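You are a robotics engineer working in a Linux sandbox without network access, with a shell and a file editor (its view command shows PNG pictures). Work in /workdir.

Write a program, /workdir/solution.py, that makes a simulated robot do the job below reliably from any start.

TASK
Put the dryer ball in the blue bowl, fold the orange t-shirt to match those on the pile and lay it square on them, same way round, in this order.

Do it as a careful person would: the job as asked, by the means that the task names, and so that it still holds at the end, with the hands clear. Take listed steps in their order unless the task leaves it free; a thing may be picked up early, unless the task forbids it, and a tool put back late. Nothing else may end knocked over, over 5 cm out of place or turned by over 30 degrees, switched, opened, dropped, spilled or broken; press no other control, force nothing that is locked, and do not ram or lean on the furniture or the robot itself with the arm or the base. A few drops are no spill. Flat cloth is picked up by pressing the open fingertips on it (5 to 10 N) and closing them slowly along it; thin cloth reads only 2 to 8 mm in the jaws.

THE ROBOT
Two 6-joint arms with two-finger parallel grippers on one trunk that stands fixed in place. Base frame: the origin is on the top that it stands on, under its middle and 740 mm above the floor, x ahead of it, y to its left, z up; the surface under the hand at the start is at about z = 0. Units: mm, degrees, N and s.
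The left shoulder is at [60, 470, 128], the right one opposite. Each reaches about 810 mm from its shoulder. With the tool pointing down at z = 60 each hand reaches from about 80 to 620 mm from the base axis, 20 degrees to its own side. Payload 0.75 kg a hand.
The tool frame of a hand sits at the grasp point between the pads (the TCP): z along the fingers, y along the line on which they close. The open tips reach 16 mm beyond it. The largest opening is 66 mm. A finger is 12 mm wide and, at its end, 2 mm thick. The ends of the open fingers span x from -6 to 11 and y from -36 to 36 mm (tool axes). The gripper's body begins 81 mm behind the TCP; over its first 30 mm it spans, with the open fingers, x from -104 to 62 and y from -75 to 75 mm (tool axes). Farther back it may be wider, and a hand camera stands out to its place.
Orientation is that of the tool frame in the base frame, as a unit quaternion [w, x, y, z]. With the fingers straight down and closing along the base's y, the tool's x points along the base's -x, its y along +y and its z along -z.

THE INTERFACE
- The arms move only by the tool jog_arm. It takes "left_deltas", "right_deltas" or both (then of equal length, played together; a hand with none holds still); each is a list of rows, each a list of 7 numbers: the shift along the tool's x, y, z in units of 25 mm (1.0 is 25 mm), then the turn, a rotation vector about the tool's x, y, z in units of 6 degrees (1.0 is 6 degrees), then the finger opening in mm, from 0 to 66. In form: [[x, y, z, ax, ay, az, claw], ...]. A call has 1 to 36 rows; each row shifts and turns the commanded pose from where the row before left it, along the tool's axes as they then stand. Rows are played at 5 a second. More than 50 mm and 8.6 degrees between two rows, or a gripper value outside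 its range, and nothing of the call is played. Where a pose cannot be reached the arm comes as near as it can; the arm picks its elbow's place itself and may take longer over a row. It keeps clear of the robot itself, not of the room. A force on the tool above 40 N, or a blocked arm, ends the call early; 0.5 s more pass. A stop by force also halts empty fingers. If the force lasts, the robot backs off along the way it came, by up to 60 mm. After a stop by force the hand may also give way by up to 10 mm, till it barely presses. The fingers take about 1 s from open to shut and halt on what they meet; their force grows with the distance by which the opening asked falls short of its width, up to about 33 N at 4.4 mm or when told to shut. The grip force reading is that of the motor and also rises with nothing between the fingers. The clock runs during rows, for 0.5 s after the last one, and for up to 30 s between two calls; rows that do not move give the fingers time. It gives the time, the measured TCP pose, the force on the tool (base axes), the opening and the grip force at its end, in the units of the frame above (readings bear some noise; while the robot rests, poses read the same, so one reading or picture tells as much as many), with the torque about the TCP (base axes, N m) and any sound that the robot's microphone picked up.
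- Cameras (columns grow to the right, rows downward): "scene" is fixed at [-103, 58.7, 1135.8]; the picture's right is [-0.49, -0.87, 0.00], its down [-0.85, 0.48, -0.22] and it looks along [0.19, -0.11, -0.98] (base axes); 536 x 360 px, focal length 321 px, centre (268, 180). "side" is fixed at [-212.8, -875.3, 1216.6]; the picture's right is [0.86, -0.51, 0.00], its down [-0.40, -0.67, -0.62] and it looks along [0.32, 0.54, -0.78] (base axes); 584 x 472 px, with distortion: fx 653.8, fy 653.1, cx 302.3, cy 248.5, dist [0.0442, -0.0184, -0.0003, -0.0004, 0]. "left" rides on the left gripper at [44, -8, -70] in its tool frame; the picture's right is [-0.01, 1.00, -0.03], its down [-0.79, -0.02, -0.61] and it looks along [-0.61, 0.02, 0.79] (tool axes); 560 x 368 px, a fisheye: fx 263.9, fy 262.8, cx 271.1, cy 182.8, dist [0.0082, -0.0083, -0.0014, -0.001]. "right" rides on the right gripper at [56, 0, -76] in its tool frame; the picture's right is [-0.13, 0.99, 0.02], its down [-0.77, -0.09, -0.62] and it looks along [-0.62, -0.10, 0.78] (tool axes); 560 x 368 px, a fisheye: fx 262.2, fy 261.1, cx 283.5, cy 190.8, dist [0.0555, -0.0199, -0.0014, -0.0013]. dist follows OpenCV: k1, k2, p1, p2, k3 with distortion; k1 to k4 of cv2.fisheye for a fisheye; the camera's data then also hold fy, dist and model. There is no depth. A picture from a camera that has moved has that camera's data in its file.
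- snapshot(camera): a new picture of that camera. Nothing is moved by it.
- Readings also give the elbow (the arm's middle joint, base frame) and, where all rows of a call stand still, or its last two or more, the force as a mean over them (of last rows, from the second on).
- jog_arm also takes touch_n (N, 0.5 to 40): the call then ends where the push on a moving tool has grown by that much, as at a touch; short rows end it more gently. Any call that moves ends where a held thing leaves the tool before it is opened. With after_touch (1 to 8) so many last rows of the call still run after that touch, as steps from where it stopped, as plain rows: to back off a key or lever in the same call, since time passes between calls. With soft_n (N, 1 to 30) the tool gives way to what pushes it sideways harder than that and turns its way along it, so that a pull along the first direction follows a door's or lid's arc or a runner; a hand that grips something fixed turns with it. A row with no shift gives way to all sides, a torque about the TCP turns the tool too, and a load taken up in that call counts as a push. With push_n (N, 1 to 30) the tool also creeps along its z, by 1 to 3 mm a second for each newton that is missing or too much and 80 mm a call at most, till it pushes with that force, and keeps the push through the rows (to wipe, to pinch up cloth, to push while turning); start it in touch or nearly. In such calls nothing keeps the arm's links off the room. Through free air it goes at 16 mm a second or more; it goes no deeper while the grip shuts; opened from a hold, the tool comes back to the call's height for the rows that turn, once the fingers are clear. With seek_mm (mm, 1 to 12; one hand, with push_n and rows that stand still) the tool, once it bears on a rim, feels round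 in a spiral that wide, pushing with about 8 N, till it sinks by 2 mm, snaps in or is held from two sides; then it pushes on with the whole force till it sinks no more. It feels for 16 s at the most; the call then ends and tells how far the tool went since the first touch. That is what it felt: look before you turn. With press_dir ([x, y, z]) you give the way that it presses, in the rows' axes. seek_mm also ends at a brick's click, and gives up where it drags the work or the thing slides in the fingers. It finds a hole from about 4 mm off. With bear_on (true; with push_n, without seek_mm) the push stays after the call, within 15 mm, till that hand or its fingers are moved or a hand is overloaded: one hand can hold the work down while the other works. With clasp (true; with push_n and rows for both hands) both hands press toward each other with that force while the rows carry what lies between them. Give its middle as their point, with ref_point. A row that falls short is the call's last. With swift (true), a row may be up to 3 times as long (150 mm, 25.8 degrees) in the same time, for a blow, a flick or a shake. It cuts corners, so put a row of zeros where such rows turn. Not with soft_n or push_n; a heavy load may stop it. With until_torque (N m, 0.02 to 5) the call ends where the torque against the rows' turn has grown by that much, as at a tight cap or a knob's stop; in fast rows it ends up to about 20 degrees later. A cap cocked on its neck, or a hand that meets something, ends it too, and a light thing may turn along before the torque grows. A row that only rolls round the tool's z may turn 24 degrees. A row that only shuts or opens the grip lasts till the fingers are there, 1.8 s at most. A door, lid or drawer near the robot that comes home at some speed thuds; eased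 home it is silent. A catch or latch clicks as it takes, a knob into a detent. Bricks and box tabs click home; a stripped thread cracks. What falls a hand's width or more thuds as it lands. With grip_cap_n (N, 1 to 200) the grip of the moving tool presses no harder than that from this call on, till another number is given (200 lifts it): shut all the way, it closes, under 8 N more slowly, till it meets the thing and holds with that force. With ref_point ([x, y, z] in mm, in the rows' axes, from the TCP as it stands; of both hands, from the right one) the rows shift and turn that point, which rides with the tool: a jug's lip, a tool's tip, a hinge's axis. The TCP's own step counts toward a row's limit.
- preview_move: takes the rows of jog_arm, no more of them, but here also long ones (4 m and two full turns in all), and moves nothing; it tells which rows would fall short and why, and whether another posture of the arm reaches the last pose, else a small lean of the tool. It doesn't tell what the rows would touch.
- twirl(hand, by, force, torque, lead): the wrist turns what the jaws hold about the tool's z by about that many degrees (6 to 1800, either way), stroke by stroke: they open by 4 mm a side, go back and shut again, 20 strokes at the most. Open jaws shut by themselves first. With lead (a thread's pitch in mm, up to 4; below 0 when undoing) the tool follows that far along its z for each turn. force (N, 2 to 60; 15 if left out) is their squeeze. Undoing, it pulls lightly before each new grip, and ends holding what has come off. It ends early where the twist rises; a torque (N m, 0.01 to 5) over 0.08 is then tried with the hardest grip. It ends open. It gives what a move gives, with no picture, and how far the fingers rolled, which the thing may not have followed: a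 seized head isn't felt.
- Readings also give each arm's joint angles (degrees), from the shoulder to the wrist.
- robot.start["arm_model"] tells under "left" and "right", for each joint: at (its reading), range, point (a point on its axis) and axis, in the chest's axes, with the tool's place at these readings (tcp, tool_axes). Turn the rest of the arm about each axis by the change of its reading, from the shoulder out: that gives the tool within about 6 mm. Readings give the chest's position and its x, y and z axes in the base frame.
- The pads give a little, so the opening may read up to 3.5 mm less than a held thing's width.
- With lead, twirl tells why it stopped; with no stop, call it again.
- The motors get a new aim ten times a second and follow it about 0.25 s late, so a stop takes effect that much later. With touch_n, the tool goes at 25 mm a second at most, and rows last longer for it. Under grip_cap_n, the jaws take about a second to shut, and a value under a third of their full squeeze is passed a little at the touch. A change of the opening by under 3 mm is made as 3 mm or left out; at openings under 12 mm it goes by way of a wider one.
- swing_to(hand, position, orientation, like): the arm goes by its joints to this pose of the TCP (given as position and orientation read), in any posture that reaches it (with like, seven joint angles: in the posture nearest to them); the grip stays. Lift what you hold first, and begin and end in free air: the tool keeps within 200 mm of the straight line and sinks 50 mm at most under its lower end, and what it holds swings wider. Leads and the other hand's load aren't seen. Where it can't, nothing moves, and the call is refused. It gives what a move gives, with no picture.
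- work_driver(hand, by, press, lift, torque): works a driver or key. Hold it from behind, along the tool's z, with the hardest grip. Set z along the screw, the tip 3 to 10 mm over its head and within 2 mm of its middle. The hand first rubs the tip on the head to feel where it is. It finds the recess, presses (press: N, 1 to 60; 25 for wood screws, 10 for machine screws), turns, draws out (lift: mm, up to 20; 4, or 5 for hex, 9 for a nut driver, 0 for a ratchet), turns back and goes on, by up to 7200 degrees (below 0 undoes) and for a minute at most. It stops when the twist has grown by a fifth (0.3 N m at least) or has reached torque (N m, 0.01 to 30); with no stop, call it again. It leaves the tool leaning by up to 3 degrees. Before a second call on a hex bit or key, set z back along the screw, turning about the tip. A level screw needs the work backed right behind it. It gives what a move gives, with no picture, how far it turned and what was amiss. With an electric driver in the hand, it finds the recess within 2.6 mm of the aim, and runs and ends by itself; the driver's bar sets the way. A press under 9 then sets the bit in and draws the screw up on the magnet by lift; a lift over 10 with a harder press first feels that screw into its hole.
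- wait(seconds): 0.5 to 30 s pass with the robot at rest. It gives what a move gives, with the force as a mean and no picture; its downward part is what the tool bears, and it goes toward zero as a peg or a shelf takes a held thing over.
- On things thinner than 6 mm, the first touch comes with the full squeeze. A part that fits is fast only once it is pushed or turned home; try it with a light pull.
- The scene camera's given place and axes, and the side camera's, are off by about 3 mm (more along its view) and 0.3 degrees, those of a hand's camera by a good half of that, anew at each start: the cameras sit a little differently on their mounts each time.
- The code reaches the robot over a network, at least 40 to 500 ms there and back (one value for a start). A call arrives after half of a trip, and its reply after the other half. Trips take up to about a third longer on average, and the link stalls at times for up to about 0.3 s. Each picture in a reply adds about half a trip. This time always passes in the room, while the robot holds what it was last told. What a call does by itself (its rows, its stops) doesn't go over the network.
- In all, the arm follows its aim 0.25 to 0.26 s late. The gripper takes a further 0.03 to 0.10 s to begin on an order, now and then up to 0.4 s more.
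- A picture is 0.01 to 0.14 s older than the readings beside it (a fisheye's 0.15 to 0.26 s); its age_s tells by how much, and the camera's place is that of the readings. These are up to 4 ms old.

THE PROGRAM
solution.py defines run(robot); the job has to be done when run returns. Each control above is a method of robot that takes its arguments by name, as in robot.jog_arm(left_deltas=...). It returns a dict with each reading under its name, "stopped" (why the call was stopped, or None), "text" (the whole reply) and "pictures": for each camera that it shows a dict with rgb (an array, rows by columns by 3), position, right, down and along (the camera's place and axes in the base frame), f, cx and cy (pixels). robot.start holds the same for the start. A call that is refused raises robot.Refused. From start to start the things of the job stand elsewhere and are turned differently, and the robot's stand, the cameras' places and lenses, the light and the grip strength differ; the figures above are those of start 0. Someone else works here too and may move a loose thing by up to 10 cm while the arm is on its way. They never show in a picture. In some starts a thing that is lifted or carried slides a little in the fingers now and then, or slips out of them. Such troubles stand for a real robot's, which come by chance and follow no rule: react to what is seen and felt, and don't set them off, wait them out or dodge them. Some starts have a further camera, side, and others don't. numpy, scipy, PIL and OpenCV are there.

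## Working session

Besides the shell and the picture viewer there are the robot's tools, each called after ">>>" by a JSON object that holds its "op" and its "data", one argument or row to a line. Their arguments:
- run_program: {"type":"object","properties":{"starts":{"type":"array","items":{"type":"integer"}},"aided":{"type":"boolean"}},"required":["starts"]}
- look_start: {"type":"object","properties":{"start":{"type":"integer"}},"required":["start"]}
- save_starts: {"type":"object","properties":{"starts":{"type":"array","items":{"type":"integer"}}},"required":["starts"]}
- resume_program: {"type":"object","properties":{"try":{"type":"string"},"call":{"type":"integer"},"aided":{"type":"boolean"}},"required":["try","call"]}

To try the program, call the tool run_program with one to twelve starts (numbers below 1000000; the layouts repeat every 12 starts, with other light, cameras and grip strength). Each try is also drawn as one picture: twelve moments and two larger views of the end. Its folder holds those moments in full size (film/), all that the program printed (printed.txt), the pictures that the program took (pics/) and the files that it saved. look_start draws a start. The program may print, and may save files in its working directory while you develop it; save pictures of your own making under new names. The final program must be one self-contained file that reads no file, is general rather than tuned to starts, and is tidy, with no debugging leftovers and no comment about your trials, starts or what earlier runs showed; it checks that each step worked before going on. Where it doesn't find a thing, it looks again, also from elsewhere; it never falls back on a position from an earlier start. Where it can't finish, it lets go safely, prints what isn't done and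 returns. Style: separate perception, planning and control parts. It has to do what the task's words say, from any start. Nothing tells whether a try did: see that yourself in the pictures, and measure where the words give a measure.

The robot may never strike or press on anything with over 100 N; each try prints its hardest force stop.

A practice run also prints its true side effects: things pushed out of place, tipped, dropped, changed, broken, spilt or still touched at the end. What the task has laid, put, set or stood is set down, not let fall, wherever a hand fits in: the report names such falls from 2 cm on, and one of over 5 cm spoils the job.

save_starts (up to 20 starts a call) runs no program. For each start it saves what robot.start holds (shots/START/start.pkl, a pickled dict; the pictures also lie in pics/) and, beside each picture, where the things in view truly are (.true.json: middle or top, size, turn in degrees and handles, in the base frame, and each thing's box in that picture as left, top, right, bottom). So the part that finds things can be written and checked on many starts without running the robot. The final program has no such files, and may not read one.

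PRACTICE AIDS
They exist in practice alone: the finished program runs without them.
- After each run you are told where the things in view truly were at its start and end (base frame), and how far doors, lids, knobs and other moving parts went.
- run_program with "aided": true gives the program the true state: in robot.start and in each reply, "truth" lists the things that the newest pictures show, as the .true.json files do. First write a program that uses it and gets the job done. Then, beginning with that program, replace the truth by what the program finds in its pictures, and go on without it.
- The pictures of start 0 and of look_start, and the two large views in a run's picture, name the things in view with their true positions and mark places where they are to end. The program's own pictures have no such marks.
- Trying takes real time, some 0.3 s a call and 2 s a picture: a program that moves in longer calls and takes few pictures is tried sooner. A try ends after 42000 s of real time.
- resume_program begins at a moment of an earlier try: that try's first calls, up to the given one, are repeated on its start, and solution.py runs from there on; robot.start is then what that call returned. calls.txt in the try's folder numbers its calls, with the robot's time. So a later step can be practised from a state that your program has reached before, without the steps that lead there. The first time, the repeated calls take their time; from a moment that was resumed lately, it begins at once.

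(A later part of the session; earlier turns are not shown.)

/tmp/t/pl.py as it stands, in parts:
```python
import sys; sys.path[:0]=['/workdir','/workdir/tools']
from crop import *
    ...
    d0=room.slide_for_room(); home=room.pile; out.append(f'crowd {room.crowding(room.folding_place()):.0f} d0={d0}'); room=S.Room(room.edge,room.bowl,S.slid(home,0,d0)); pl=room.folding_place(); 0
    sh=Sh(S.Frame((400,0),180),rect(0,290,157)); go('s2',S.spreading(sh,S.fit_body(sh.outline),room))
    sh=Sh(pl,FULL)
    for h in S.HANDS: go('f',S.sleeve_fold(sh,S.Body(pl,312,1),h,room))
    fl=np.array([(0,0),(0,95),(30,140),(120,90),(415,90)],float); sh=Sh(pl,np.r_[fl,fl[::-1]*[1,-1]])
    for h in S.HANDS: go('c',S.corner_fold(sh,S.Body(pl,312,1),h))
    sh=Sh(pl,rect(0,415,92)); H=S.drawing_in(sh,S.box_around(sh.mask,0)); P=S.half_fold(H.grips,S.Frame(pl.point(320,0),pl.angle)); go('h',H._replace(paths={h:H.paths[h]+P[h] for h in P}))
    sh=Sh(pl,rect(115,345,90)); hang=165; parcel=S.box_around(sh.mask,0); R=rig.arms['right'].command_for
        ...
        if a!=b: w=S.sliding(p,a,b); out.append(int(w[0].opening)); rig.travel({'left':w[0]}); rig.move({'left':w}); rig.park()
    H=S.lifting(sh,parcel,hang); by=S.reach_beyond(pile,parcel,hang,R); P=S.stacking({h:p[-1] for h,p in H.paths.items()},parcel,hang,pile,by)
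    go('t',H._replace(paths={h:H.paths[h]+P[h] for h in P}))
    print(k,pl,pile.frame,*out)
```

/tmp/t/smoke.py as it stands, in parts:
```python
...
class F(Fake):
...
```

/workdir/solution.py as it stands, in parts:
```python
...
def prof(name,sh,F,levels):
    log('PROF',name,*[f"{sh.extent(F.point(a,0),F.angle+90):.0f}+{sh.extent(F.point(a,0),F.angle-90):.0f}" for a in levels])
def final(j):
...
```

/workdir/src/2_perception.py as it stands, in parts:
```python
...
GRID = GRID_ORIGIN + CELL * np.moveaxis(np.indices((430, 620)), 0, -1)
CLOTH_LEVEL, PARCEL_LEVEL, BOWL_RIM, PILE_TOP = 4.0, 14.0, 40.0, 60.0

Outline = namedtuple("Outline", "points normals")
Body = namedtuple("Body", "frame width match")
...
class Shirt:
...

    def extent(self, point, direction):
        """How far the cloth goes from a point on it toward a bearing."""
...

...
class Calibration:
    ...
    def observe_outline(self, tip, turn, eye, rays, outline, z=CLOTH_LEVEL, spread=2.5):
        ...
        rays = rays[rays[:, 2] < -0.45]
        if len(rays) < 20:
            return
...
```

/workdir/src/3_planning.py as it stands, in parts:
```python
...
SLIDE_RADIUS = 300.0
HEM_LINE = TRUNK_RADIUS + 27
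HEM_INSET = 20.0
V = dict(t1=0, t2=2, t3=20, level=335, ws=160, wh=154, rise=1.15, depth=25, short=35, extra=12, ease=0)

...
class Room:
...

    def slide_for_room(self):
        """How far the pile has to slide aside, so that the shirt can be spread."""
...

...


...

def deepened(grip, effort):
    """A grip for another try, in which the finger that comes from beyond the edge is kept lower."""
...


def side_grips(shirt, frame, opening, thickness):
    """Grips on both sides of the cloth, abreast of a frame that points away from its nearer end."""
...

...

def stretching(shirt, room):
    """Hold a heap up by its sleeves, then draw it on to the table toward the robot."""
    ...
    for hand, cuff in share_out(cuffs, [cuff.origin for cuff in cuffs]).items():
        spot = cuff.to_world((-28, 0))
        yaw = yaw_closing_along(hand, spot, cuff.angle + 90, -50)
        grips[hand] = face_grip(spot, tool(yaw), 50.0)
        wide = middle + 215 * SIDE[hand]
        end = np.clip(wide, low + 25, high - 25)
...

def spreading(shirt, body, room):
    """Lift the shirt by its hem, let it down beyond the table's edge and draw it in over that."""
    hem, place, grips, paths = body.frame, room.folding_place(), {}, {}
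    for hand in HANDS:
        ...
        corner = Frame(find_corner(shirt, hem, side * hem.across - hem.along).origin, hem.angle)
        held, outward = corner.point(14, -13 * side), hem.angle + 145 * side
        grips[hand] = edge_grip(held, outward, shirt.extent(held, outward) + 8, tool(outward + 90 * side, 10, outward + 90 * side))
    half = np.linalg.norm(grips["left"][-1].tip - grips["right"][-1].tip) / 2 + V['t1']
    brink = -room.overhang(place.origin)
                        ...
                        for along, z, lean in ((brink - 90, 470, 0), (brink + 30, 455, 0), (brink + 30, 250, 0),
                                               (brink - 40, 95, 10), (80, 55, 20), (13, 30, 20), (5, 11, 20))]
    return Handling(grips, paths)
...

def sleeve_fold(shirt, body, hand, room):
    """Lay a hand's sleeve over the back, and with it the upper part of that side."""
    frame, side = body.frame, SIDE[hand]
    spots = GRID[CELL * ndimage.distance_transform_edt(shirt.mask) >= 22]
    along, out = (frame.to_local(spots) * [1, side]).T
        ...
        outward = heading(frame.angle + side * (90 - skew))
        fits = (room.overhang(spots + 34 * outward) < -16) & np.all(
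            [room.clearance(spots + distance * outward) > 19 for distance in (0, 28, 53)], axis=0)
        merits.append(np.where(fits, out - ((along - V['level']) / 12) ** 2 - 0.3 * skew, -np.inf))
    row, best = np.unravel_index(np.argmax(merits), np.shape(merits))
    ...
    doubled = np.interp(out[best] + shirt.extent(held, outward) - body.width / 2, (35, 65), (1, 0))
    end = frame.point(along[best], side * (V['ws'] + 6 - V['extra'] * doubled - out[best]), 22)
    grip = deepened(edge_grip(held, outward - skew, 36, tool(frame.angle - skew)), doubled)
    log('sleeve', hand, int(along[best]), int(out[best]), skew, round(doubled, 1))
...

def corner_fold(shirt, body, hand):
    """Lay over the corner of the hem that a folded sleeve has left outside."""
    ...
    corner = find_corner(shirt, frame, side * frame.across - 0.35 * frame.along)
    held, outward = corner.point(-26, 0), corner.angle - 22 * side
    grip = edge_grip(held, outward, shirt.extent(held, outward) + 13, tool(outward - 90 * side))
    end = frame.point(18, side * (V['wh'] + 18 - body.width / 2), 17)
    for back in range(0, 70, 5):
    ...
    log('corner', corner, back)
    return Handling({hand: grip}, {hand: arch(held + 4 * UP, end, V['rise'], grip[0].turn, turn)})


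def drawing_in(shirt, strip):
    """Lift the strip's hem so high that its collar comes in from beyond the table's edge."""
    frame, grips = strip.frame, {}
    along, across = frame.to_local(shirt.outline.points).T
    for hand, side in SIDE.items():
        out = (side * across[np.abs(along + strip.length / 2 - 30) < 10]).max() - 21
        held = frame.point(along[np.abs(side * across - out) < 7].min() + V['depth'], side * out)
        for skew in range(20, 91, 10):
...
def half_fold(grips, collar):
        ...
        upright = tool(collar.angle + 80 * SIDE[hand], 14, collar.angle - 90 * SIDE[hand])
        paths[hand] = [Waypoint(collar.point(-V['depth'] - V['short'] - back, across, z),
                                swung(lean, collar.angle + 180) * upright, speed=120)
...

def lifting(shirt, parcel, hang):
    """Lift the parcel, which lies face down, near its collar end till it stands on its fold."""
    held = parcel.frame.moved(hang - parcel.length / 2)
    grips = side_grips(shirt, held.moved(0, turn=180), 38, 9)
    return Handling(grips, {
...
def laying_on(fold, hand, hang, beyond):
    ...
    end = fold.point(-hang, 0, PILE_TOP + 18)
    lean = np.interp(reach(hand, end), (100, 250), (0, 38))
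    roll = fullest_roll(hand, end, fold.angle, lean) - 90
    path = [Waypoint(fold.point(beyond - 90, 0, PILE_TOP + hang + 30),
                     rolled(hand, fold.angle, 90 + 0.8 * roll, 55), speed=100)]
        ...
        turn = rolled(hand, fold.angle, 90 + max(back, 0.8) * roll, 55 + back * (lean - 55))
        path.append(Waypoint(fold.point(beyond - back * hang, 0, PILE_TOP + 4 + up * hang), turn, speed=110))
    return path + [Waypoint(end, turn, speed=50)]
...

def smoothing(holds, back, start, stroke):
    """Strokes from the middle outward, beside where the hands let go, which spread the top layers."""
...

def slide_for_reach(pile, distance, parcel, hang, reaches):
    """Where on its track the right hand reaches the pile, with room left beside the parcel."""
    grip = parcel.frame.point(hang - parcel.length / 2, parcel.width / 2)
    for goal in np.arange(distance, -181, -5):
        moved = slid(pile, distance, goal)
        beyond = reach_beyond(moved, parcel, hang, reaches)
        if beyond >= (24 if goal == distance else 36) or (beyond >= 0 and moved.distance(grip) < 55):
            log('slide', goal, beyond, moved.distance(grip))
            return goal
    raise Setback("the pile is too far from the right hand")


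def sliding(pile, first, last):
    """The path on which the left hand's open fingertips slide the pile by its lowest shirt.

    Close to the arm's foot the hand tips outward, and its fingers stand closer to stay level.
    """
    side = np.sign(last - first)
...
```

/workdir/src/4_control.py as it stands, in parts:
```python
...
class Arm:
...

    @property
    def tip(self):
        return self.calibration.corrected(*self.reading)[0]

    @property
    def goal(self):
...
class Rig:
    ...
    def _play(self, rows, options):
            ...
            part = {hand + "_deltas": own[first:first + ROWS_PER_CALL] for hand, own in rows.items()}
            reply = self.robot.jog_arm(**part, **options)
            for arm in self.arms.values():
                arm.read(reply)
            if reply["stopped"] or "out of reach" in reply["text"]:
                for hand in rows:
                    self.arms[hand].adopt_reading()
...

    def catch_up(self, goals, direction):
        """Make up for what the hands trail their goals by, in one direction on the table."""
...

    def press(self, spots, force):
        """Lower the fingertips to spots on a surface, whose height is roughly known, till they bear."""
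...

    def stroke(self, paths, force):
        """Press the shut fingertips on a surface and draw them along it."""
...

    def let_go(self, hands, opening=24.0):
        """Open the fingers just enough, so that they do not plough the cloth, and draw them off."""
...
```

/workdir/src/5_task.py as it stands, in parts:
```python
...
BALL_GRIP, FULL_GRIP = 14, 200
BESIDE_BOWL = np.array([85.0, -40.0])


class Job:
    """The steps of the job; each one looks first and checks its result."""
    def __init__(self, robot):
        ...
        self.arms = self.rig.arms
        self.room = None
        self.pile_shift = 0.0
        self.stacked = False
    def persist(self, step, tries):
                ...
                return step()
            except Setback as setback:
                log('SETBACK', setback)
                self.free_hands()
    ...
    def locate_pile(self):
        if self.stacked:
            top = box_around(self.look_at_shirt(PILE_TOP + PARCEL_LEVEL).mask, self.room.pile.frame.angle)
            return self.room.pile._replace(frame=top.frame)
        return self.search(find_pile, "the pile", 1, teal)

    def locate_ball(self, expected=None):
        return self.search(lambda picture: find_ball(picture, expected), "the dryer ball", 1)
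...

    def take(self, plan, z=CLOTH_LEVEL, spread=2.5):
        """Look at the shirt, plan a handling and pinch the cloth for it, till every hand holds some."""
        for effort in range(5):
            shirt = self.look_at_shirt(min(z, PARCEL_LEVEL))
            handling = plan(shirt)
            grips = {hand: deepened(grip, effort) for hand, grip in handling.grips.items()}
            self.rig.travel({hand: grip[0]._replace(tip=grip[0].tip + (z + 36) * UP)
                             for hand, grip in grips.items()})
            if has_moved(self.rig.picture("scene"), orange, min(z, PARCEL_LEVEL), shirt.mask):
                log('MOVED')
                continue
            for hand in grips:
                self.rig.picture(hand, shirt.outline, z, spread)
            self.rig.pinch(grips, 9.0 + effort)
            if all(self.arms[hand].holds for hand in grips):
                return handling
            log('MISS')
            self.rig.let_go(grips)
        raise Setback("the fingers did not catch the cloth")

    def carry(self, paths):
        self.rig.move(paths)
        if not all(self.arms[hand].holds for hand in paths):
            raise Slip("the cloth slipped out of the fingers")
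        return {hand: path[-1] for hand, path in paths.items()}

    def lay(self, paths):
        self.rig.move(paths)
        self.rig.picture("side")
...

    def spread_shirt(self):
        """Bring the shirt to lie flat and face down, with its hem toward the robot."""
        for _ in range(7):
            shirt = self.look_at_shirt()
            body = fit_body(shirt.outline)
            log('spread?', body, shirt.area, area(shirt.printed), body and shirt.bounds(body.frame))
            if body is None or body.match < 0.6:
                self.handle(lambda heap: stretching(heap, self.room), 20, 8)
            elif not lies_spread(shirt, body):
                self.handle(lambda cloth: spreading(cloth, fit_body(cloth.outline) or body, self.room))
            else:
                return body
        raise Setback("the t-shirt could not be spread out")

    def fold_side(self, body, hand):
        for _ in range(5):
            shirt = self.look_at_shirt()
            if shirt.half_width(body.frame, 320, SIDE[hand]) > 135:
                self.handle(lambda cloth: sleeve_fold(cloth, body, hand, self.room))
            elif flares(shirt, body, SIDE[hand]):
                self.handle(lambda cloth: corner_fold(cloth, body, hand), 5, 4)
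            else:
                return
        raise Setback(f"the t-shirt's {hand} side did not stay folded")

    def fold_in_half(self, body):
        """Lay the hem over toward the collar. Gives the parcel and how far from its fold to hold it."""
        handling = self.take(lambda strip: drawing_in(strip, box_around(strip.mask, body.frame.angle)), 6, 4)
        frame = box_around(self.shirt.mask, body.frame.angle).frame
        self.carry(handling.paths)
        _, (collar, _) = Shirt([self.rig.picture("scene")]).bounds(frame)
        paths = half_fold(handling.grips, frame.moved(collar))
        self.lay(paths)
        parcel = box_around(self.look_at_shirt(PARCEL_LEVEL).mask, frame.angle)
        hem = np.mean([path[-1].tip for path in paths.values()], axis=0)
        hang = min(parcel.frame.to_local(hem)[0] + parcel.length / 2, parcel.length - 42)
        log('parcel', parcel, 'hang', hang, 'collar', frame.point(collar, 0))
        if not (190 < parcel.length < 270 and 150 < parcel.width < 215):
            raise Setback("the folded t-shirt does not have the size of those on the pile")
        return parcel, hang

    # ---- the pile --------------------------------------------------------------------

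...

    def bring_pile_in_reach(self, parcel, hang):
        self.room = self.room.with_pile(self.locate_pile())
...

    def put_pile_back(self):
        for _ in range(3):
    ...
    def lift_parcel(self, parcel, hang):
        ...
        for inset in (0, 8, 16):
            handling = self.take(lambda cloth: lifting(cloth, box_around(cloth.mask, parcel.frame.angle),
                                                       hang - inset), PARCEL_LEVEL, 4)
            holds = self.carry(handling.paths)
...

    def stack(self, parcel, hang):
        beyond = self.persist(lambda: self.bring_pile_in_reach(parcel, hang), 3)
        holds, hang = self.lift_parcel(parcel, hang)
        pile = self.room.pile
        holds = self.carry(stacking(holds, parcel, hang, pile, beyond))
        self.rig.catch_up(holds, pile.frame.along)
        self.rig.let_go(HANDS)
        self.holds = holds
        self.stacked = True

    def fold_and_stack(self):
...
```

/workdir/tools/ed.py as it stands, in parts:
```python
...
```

```bash
cd /workdir && cat > /tmp/t/e.py <<'E'
import sys; sys.path.insert(0,'/workdir/tools')
from ed import *
sub('q','if len(rays) < 20:','if len(rays) < 10:')
sub('q','CLOTH_LEVEL, PARCEL_LEVEL, BOWL_RIM, PILE_TOP = 4.0, 14.0, 40.0, 60.0\n','CLOTH_LEVEL, PARCEL_LEVEL, BOWL_RIM, PILE_TOP = 4.0, 14.0, 40.0, 60.0\nSTACK_LEVEL = PILE_TOP + PARCEL_LEVEL\n')
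sub('q','''    def extent(self''','''    @property
    def middle(self):
        return GRID[self.mask].mean(axis=0)

    def extent(self''')
sub('p','HEM_INSET = 20.0\n','')
between('p','V = dict','\n','V = dict(sag=0, swing=0)')
sub('p',"/ 2 + V['t1']","/ 2")
sub('p',"V['level']","335")
sub('p',"V['extra']","12")
sub('p',"V['rise']","1.15")
sub('p',"V['t2']","2")
sub('p',"V['t3']","20")
sub('p',"HEM_LINE = TRUNK_RADIUS + 27\n","HEM_LINE = TRUNK_RADIUS + 27\nHEM_GRIP, HEM_SHORT = 25.0, 32.0\n")
sub('p',"-V['depth'] - V['short'] - back","-HEM_GRIP - HEM_SHORT - back")
sub('p',"V['depth']","HEM_GRIP + deeper")
between('p','def deepened','def side_grips','')
sub('p','def stretching(shirt, room):','def stretching(shirt, deeper, room):')
sub('p','cuff.to_world((-28, 0))','cuff.to_world((-28 - deeper, 0))')
sub('p','wide = middle + 215 * SIDE[hand]','wide = middle + (215 - deeper) * SIDE[hand]')
sub('p','def spreading(shirt, body, room):','def spreading(shirt, deeper, body, room):')
sub('p','hem, place, grips, paths = body.frame, room.folding_place(), {}, {}','hem, place = (fit_body(shirt.outline) or body).frame, room.folding_place()\n    grips, paths = {}, {}')
sub('p','corner.point(14, -13 * side)','corner.point(15 + deeper, -(16 + deeper) * side)')
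sub('p','(13, 30, 20), (5, 11, 20))]','(16 + deeper, 30, 20), (8 + deeper, 11, 20))]')
sub('p','def sleeve_fold(shirt, body, hand, room):','def sleeve_fold(shirt, deeper, body, hand, room):')
sub('p','(shirt.mask) >= 22]','(shirt.mask) >= 22 + deeper]')
sub('p','''room.overhang(spots + 34 * outward) < -16) & np.all(
            [room.clearance(spots + distance * outward) > 19''','''room.overhang(spots + (34 + deeper) * outward) < -16) & np.all(
            [room.clearance(spots + (distance + deeper) * outward) > 19''')
sub('p',"V['ws'] + 6","room.pile.width - 7")
sub('p',"grip = deepened(edge_grip(held, outward - skew, 36, tool(frame.angle - skew)), doubled)","grip = edge_grip(held, outward - skew, 36 + deeper, tool(frame.angle - skew, -6 * doubled, outward - skew))")
sub('p','def corner_fold(shirt, body, hand):','def corner_fold(shirt, deeper, body, hand, room):')
sub('p','corner.point(-26, 0)','corner.point(-26 - deeper, 0)')
sub('p',"frame.point(18, side * (V['wh'] + 18 - body.width / 2), 17)","frame.point(18 + 0.7 * deeper, side * (room.pile.width - 1 + 0.7 * deeper - body.width / 2), 17)")
sub('p','def drawing_in(shirt, strip):','def drawing_in(shirt, deeper, body):')
sub('p','    frame, grips = strip.frame, {}\n','    strip = box_around(shirt.mask, body.frame.angle)\n    frame, grips = strip.frame, {}\n')
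sub('p','def lifting(shirt, parcel, hang):','def lifting(shirt, deeper, parcel, hang):')
sub('p','''    held = parcel.frame.moved(hang - parcel.length / 2)
    grips = side_grips(shirt, held.moved(0, turn=180), 38, 9)''','''    parcel = box_around(shirt.mask, parcel.frame.angle)
    held = parcel.frame.moved(hang - parcel.length / 2)
    grips = side_grips(shirt, held.moved(0, turn=180), 38 + deeper / 2, 9 + deeper / 4)''')
sub('p','''fold.point(beyond - 90, 0, PILE_TOP + hang + 30)''','''fold.point(beyond - 90, -V['swing'], PILE_TOP + hang + 30 + sag)''')
sub('p','''fold.point(beyond - back * hang, 0, PILE_TOP + 4 + up * hang)''','''fold.point(beyond - back * hang, -V['swing'] * (1 - back), PILE_TOP + 4 + up * hang + sag * (1 - back / 2))''')
sub('p','''    lean = np.interp(reach(hand, end)''','''    sag = V['sag'] * (hand == "right")
    lean = np.interp(reach(hand, end)''')
between('p','def smoothing','def slid','''def smoothing(holds):
    """Strokes outward from between where the hands let go, which take the slack out of the collar."""
    left, right = (holds[hand].tip for hand in HANDS)
    frame = Frame((left + right) / 2, bearing(left - right) - 90)
    return {hand: [Waypoint(frame.point(0, out * SIDE[hand], STACK_LEVEL - 4), hold.turn, 0.0, 40)
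                   for out in (47, 75)]
            for hand, hold in holds.items()}


def misfit(parcel, place):
    """How far the parcel's corners are, at most, from where they belong."""
    return np.linalg.norm(parcel.corners() - parcel._replace(frame=place).corners(), axis=1).max()


def shifting(parcel, place, z):
    """Strokes on two opposite corners of the parcel, which shift it to a place."""
    strokes = {}
    for hand, side in SIDE.items():
        start, end = (frame.point(55 * side, 50 * side, z - 4) for frame in (parcel.frame, place))
        turn = tool(reach_bearing(hand, start))
        strokes[hand] = [Waypoint(tip, turn, 0.0, 40) for tip in (start, end + 4 * unit(end - start))]
    return strokes


''')
between('p','def slide_for_reach','def sliding','''def slide_for_reach(pile, distance, parcel, hang, reaches):
    """Where on its track the right hand reaches the pile with ease."""
    for goal in np.arange(distance, -181, -5):
        if reach_beyond(slid(pile, distance, goal), parcel, hang, reaches) >= 36:
            return goal - 18
    raise Setback("the pile is too far from the right hand")


def making_way(parcel, hang, room):
    """A place for the parcel that leaves the hands room on both its sides."""
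    left, right = room.clearance([parcel.frame.point(hang - parcel.length / 2, side * parcel.width / 2)
                                  for side in (1, -1)])
    log('way', left, right)
    return parcel.frame.moved(0, -np.clip(min(70 - left, (right - left) / 2), 0, 80))


''')
between('c','    def catch_up','    def press(self','')
between('c','    def stroke(','    def let_go(','''    def stroke(self, strokes, force=7.5):
        """Press the shut fingertips on a surface and draw them along it."""
        height = max(start.tip[2] for start, _ in strokes.values()) + 62
        self.move({hand: [start._replace(tip=at_height(start.tip, height), speed=120)]
                   for hand, (start, _) in strokes.items()})
        self.press({hand: start.tip for hand, (start, _) in strokes.items()}, force)
        self.move({hand: [end._replace(tip=self.arms[hand].goal.tip + end.tip - start.tip)]
                   for hand, (start, end) in strokes.items()})
        self.move({hand: [Waypoint(at_height(self.arms[hand].tip, height), speed=120)] for hand in strokes})

''')
between('c','    def let_go(','','''    def let_go(self, hands):
        """Open the fingers just enough, so that they do not plough the cloth, and draw them off."""
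        goals = {hand: self.arms[hand].goal for hand in hands}
        self.move({hand: [Waypoint(opening=24.0)] for hand in hands})
        self.move({hand: [Waypoint(goal.tip + rise * UP - 25 * goal.turn.apply(UP), speed=speed)
                          for rise, speed in ((18, 90), (40, 120))]
                   for hand, goal in goals.items()})


''')
sub('c','''            reply = self.robot.jog_arm(**part, **options)
''','''            try:
                reply = self.robot.jog_arm(**part, **options)
            except self.robot.Refused as refusal:
                reply = dict(self.robot.wait(seconds=0.5), stopped=str(refusal))
''')
# task
sub('t','''        self.room = None
''','''        self.room = self.shirt = self.body = None
''')
sub('t','except Setback as setback:\n                log(\'SETBACK\', setback)','except TROUBLES as setback:\n                log(\'SETBACK\', repr(setback), traceback.extract_tb(setback.__traceback__)[-1][1:3])')
sub('t','BESIDE_BOWL = np.array([85.0, -40.0])\n','BESIDE_BOWL = np.array([85.0, -40.0])\n# Measuring raises ValueError where the cloth lacks the edge that a step looks for.\nTROUBLES = (Setback, ValueError)\n')
sub('t','''            top = box_around(self.look_at_shirt(PILE_TOP + PARCEL_LEVEL).mask, self.room.pile.frame.angle)
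            return self.room.pile._replace(frame=top.frame)
''','''            return self.room.pile._replace(frame=self.locate_stacked_shirt().frame)
''')
sub('t','''    def locate_ball(''','''    def locate_stacked_shirt(self):
        return box_around(self.look_at_shirt(STACK_LEVEL).mask, self.room.pile.frame.angle)

    def locate_ball(''')
between('t','    def take(self','    def carry(self','''    def take(self, plan, z=CLOTH_LEVEL, spread=2.5):
        """Look at the shirt, plan a handling and pinch the cloth for it; after a miss, farther in."""
        for effort in range(5):
            shirt = self.look_at_shirt(min(z, PARCEL_LEVEL))
            handling = plan(shirt, min(6 * effort, 15))
            self.rig.travel({hand: grip[0]._replace(tip=grip[0].tip + (z + 36) * UP)
                             for hand, grip in handling.grips.items()})
            if has_moved(self.rig.picture("scene"), orange, min(z, PARCEL_LEVEL), shirt.mask):
                log('MOVED')
                self.follow_shirt()
                continue
            for hand in handling.grips:
                self.rig.picture(hand, shirt.outline, z, spread)
            self.rig.pinch(handling.grips, 9.0 + effort)
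            if all(self.arms[hand].holds for hand in handling.grips):
                return handling
            log('MISS')
            self.rig.let_go(handling.grips)
        raise Setback("the fingers did not catch the cloth")

    def follow_shirt(self):
        """Someone has moved the shirt: shift the frame of its body along with it."""
        if self.body:
            frame, before = self.body.frame, self.shirt.middle
            origin = frame.origin + self.look_at_shirt().middle - before
            self.body = self.body._replace(frame=Frame(origin, frame.angle))

''')
between('t','    def spread_shirt','    # ---- the pile','''    def spread_shirt(self):
        """Bring the shirt to lie flat and face down, with its hem toward the robot."""
        for _ in range(7):
            shirt = self.look_at_shirt()
            self.body = body = fit_body(shirt.outline)
            log('spread?', body, shirt.area, area(shirt.printed), body and shirt.bounds(body.frame))
            if body is None or body.match < 0.6:
                self.handle(lambda *cloth: stretching(*cloth, self.room), 20, 8)
            elif not lies_spread(shirt, body):
                self.handle(lambda *cloth: spreading(*cloth, self.body, self.room))
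            else:
                return
        raise Setback("the t-shirt could not be spread out")

    def fold_side(self, hand):
        for _ in range(5):
            shirt = self.look_at_shirt()
            if shirt.half_width(self.body.frame, 320, SIDE[hand]) > 135:
                self.handle(lambda *cloth: sleeve_fold(*cloth, self.body, hand, self.room))
            elif flares(shirt, self.body, SIDE[hand]):
                self.handle(lambda *cloth: corner_fold(*cloth, self.body, hand, self.room), 5, 4)
            else:
                return
        raise Setback(f"the t-shirt's {hand} side did not stay folded")

    def fold_in_half(self):
        """Lay the hem over toward the collar. Gives the parcel and how far from its fold to hold it."""
        handling = self.take(lambda *cloth: drawing_in(*cloth, self.body), 6, 4)
        frame = box_around(self.shirt.mask, self.body.frame.angle).frame
        self.carry(handling.paths)
        _, (collar, _) = Shirt([self.rig.picture("scene")]).bounds(frame)
        paths = half_fold(handling.grips, frame.moved(collar))
        self.lay(paths)
        parcel = box_around(self.look_at_shirt(PARCEL_LEVEL).mask, frame.angle)
        hem = np.mean([path[-1].tip for path in paths.values()], axis=0)
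        hang = min(parcel.frame.to_local(hem)[0] + parcel.length / 2, parcel.length - 42)
        log('parcel', parcel, 'hang', hang, 'collar', frame.point(collar, 0))
        if not (190 < parcel.length < 270 and 150 < parcel.width < 215):
            raise Setback("the folded t-shirt does not have the size of those on the pile")
        return parcel, hang

''')
between('t','    def bring_pile_in_reach','    def put_pile_back','''    def shift_parcel(self, parcel, place, z):
        strokes = shifting(parcel, place, z)
        self.rig.travel({hand: start._replace(tip=start.tip + 62 * UP, speed=220)
                         for hand, (start, _) in strokes.items()})
        self.rig.stroke(strokes)

    def bring_pile_in_reach(self, parcel, hang):
        """Gives how far beyond its place on the pile the hands can then take the parcel."""
        self.room = self.room.with_pile(self.locate_pile())
        reaches = self.arms["right"].command_for
        for least in (24, 16, 8, 0):
            beyond = reach_beyond(self.room.pile, parcel, hang, reaches)
            if beyond >= least:
                log('beyond', beyond)
                return min(beyond, 34)
            goal = slide_for_reach(self.room.pile, self.pile_shift, parcel, hang, reaches)
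            parcel = box_around(self.look_at_shirt(PARCEL_LEVEL).mask, parcel.frame.angle)
            place = making_way(parcel, hang, self.room.with_pile(slid(self.room.pile, self.pile_shift, goal)))
            if misfit(parcel, place) > 15:
                log('DRAG', parcel.frame, place)
                self.shift_parcel(parcel, place, PARCEL_LEVEL)
                self.rig.park()
            self.slide_pile(goal)
        raise Setback("the pile could not be brought within reach")

''')
sub('t','''self.take(lambda cloth: lifting(cloth, box_around(cloth.mask, parcel.frame.angle),
                                                       hang - inset), PARCEL_LEVEL, 4)''','''self.take(lambda cloth, deeper: lifting(cloth, deeper + inset, parcel, hang - inset),
                                 PARCEL_LEVEL, 4)''')
between('t','    def stack(self','','''    def stack(self, parcel, hang):
        beyond = self.persist(lambda: self.bring_pile_in_reach(parcel, hang), 3)
        holds, hang = self.lift_parcel(parcel, hang)
        holds = self.carry(stacking(holds, parcel, hang, self.room.pile, beyond))
        self.rig.let_go(HANDS)
        self.stacked = True
        self.rig.stroke(smoothing(holds))

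    def fold_and_stack(self):
        if not self.stacked:
            self.make_room()
            self.spread_shirt()
            for hand in HANDS:
                self.fold_side(hand)
            self.stack(*self.fold_in_half())

    def square_up(self):
        """Shift the folded shirt till it lies square on the pile."""
        pile = self.room.pile
        for tolerance in (9, 12, 15, np.inf):
            parcel = self.locate_stacked_shirt()
            if misfit(parcel, pile.frame) < tolerance:
                break
            self.shift_parcel(parcel, pile.frame, STACK_LEVEL)
        if np.abs(pile.frame.turned_in(parcel.corners() - pile.corners())).max() > 25:
            raise Setback("the folded t-shirt's edges do not match the pile's")
''')
E
python /tmp/t/e.py
cat > exp.py <<'E'
def prof(name,sh,F,levels):
    log('PROF',name,*[f"{sh.extent(F.point(a,0),F.angle+90):.0f}+{sh.extent(F.point(a,0),F.angle-90):.0f}" for a in levels])
def final(j):
    rig=j.rig; pile=j.room.pile; rig.park(); rig.picture('side')
    rig.travel({'left':viewpoint('left',pile.frame.origin)}); rig.picture('left'); f=j.locate_stacked_shirt()
    prof(f'final L{f.length:.0f} W{f.width:.0f} a{f.frame.angle-pile.frame.angle:.0f} {np.int_(pile.frame.to_local(f.frame.origin))}',j.shirt,pile.frame,())
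    return f
def go(robot):
    j=spied(robot); rig=j.rig; k=START%12
    V.update(sag=(0,12,0)[k%3],swing=(0,0,14)[k%3]); log(V)
    j.persist(j.get_bearings,2); j.persist(j.put_ball_in_bowl,5)
    j.make_room(); j.spread_shirt()
    for h in HANDS: j.fold_side(h)
    prof('strip',j.shirt,j.body.frame,(25,200,340))
    parcel,hang=j.fold_in_half(); prof(f'parcel L{parcel.length:.0f} W{parcel.width:.0f} h{hang:.0f}',j.shirt,parcel.frame,())
    j.stack(parcel,hang); f=final(j)
    if misfit(f,j.room.pile.frame)>6: j.shift_parcel(f,j.room.pile.frame,STACK_LEVEL); final(j)
    j.put_pile_back()
E
./mk
python - <<'E'
s=open('/tmp/t/pl.py').read()
s=s.replace("S.spreading(sh,S.fit","S.spreading(sh,0,S.fit").replace("sleeve_fold(sh,","sleeve_fold(sh,0,").replace("corner_fold(sh,S.Body(pl,312,1),h)","corner_fold(sh,0,S.Body(pl,312,1),h,room)").replace("drawing_in(sh,S.box_around(sh.mask,0))","drawing_in(sh,0,S.Body(pl,312,1))").replace("lifting(sh,","lifting(sh,0,")
s=s.replace("    print(k,pl","""    out.append(d); st=lambda n,P:go(n,S.Handling({h:p[:1] for h,p in P.items()},{h:p[1:] for h,p in P.items()}))
    st('sm',S.smoothing({h:p[-1] for h,p in P.items()})); st('sh',S.shifting(pile,pile.frame.moved(10,10),74)); w=S.making_way(parcel,hang,room.with_pile(pile)); out.append(int(S.misfit(parcel,w))); st('dr',S.shifting(parcel,w,14))
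    print(k,pl""")
open('/tmp/t/pl.py','w').write(s)
E
python /tmp/t/pl.py | sed 's/.*h\[1[0-9],1[0-9]\]//' ; python /tmp/t/pl.py | grep -c FAIL; cd tools; python /tmp/t/smoke.py | tail -22
```

```text
unused ['suppress', 'fold_and_stack', 'square_up']
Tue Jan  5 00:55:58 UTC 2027
[41,41] 66 66 t[13,13][37,39] -108 sm[37,47][37,39] sh[0,48][0,51] 0 dr[0,0][0,0]
[41,41] 66 66 t[13,13][35,37] -53 sm[35,37][35,37] sh[0,29][0,34] 0 dr[0,0][0,0]
[41,41] 66 66 t[13,13][32,37] -83 sm[32,43][32,37] sh[0,41][0,46] 1 dr[0,0][0,0]
[40,41] 16 66 t[13,13][33,38] -48 sm[33,38][33,38] sh[0,16][0,21] 0 dr[0,0][0,0]
[41,41] 66 66 t[13,13][28,37] -53 sm[28,43][28,37] sh[0,42][0,46] 13 dr[0,0][0,0]
[41,41] 66 66 t[13,13][34,37] -38 sm[34,43][34,37] sh[0,44][0,48] 0 dr[0,0][0,0]
[41,41] 66 66 t[13,13][37,37] -113 sm[37,37][37,37] sh[0,33][0,37] 11 dr[0,0][0,0]
[41,41] 66 66 t[13,13][37,37] -118 sm[37,41][37,37] sh[0,41][0,46] 15 dr[0,0][0,0]
[41,41] 66 66 t[13,13][30,43] -98 sm[30,51][30,43] sh[0,51][0,56] 0 dr[0,0][0,0]
[41,41] 30 66 t[13,13][17,37] -18 sm[17,37][17,37] sh[0,29][0,34] 0 dr[0,0][0,0]
[41,41] 66 66 t[13,13][27,39] -28 sm[27,47][27,37] sh[0,46][0,50] 0 dr[0,0][0,0]
[41,41] 57 66 t[13,13][37,37] -78 sm[37,37][37,37] sh[0,23][0,28] 24 dr[0,0][0,0]
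[41,41] 66 13 16 t[13,13][36,37] 37 sm[36,37][36,37] sh[0,11][0,15] 0 dr[0,0][0,0]
0
FAIL Setback('the fingertips did not come to rest on the surface')/workdir/solution.py:1639: RuntimeWarning: invalid value encountered in arccos
  a.read(r); lean=np.degrees(np.arccos(-a.reading[1].as_matrix()[2,2]))
Traceback (most recent call last):
  File "/tmp/t/smoke.py", line 24, in <module>
    r=F(9,[]); S.run(r); j=S.spied(r); j.survey(); j.slide_pile(-30)
                                                   ~~~~~~~~~~~~^^^^^
  File "/workdir/solution.py", line 1532, in slide_pile
    self.rig.feel_table("left", first.tip, first.turn)
    ~~~~~~~~~~~~~~~~~~~^^^^^^^^^^^^^^^^^^^^^^^^^^^^^^^
  File "/workdir/solution.py", line 1244, in feel_table
    raise Setback("the table was not felt")
solution.Setback: the table was not felt
```

```bash
cd /workdir && cat tools/fake.py; sed -i 's/frame.point(55 \* side, 50 \* side, z - 4)/frame.point(58 * side, 54 * side, z - 4)/' src/3_planning.py
```

```text
"""kinematic stand-in for the robot: replays saved scene pictures, to catch plain bugs"""
import sys; sys.path.insert(0,'/workdir'); sys.path.insert(0,'/workdir/tools')
from cam import *
from scipy.spatial.transform import Rotation as R
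class Fake:
    class Refused(Exception): pass
    def __init__(s,st,scenes):
        s.start=start(st); s.s=dict(s.start); s.scenes=list(scenes)
    def jog_arm(s,**k):
        n=0
        for h in ('left','right'):
            if h+'_deltas' not in k: continue
            q=s.s[h+'_orientation']; r=R.from_quat([*q[1:],q[0]]); p=np.array(s.s[h+'_position']); n=len(k[h+'_deltas']); assert 1<=n<=36
            for row in k[h+'_deltas']:
                row=np.array(row); assert np.linalg.norm(row[:3])<=2 and np.linalg.norm(row[3:6])*6<=8.6 and 0<=row[6]<=66,row
                p=p+r.apply(row[:3]*25); r=r*R.from_rotvec(row[3:6]*6,degrees=True)
            q=r.as_quat(); s.s[h+'_orientation']=[q[3],*q[:3]]; s.s[h+'_position']=p; s.cap=k.get('grip_cap_n',getattr(s,'cap',200)); s.s[h+'_grip_width']=max(50 if s.cap==14 else 3,row[6])
            s.s[h+'_ft_force']=[0,0,9 if (p+r.apply([0,0,16]))[2]<8 else 0]
        s.s['time_s']+=n/5+0.7
        return dict(s.s,text='',stopped=None)
    def wait(s,seconds): return dict(s.s,text='',stopped=None)
    def snapshot(s,camera):
        p=s.start['pictures'][camera]
        if camera=='scene' and s.scenes: p=load(s.scenes.pop(0) if len(s.scenes)>1 else s.scenes[0])
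        if camera in('left','right'): p=dict(p,rgb=p['rgb']*0)
        return {'pictures':{camera:p}}
```

```bash
cd /workdir && sed -i "s/9 if (p+r.apply(\[0,0,16\]))\[2\]<8 else 0/9 if (p+r.apply([0,0,16]))[2]<(72 if p[1]>120 and row[6]==0 and s.cap>14 else 8) else 0/" tools/fake.py && sed -i 's/np.arccos(-a.reading\[1\].as_matrix()\[2,2\])/np.arccos(min(1,-a.reading[1].as_matrix()[2,2]))/' src/x_debug.py && ./mk && cd tools && python /tmp/t/smoke.py | tail -12
```

```text
unused ['suppress', 'fold_and_stack', 'square_up']
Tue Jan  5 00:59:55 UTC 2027
corner F([ 127.8 -160.6],-97.2) 65
PROF strip 71+71 84+78 82+79
skew 80
skew 20
parcel Box(frame=F([301.8   8.8],-0.5), length=np.float64(209.02471587736974), width=np.float64(175.74200797218538)) hang 167.02471587736974 collar [4
PROF parcel L209 W176 h167
beyond 40
lifted 46.899408486323466
PROF final L198 W166 a-3 [  73 -263]
PROF final L198 W166 a-3 [  73 -263]
felt 6.1979363997471175 4.7691937113738705
shift 0.0 -30
```

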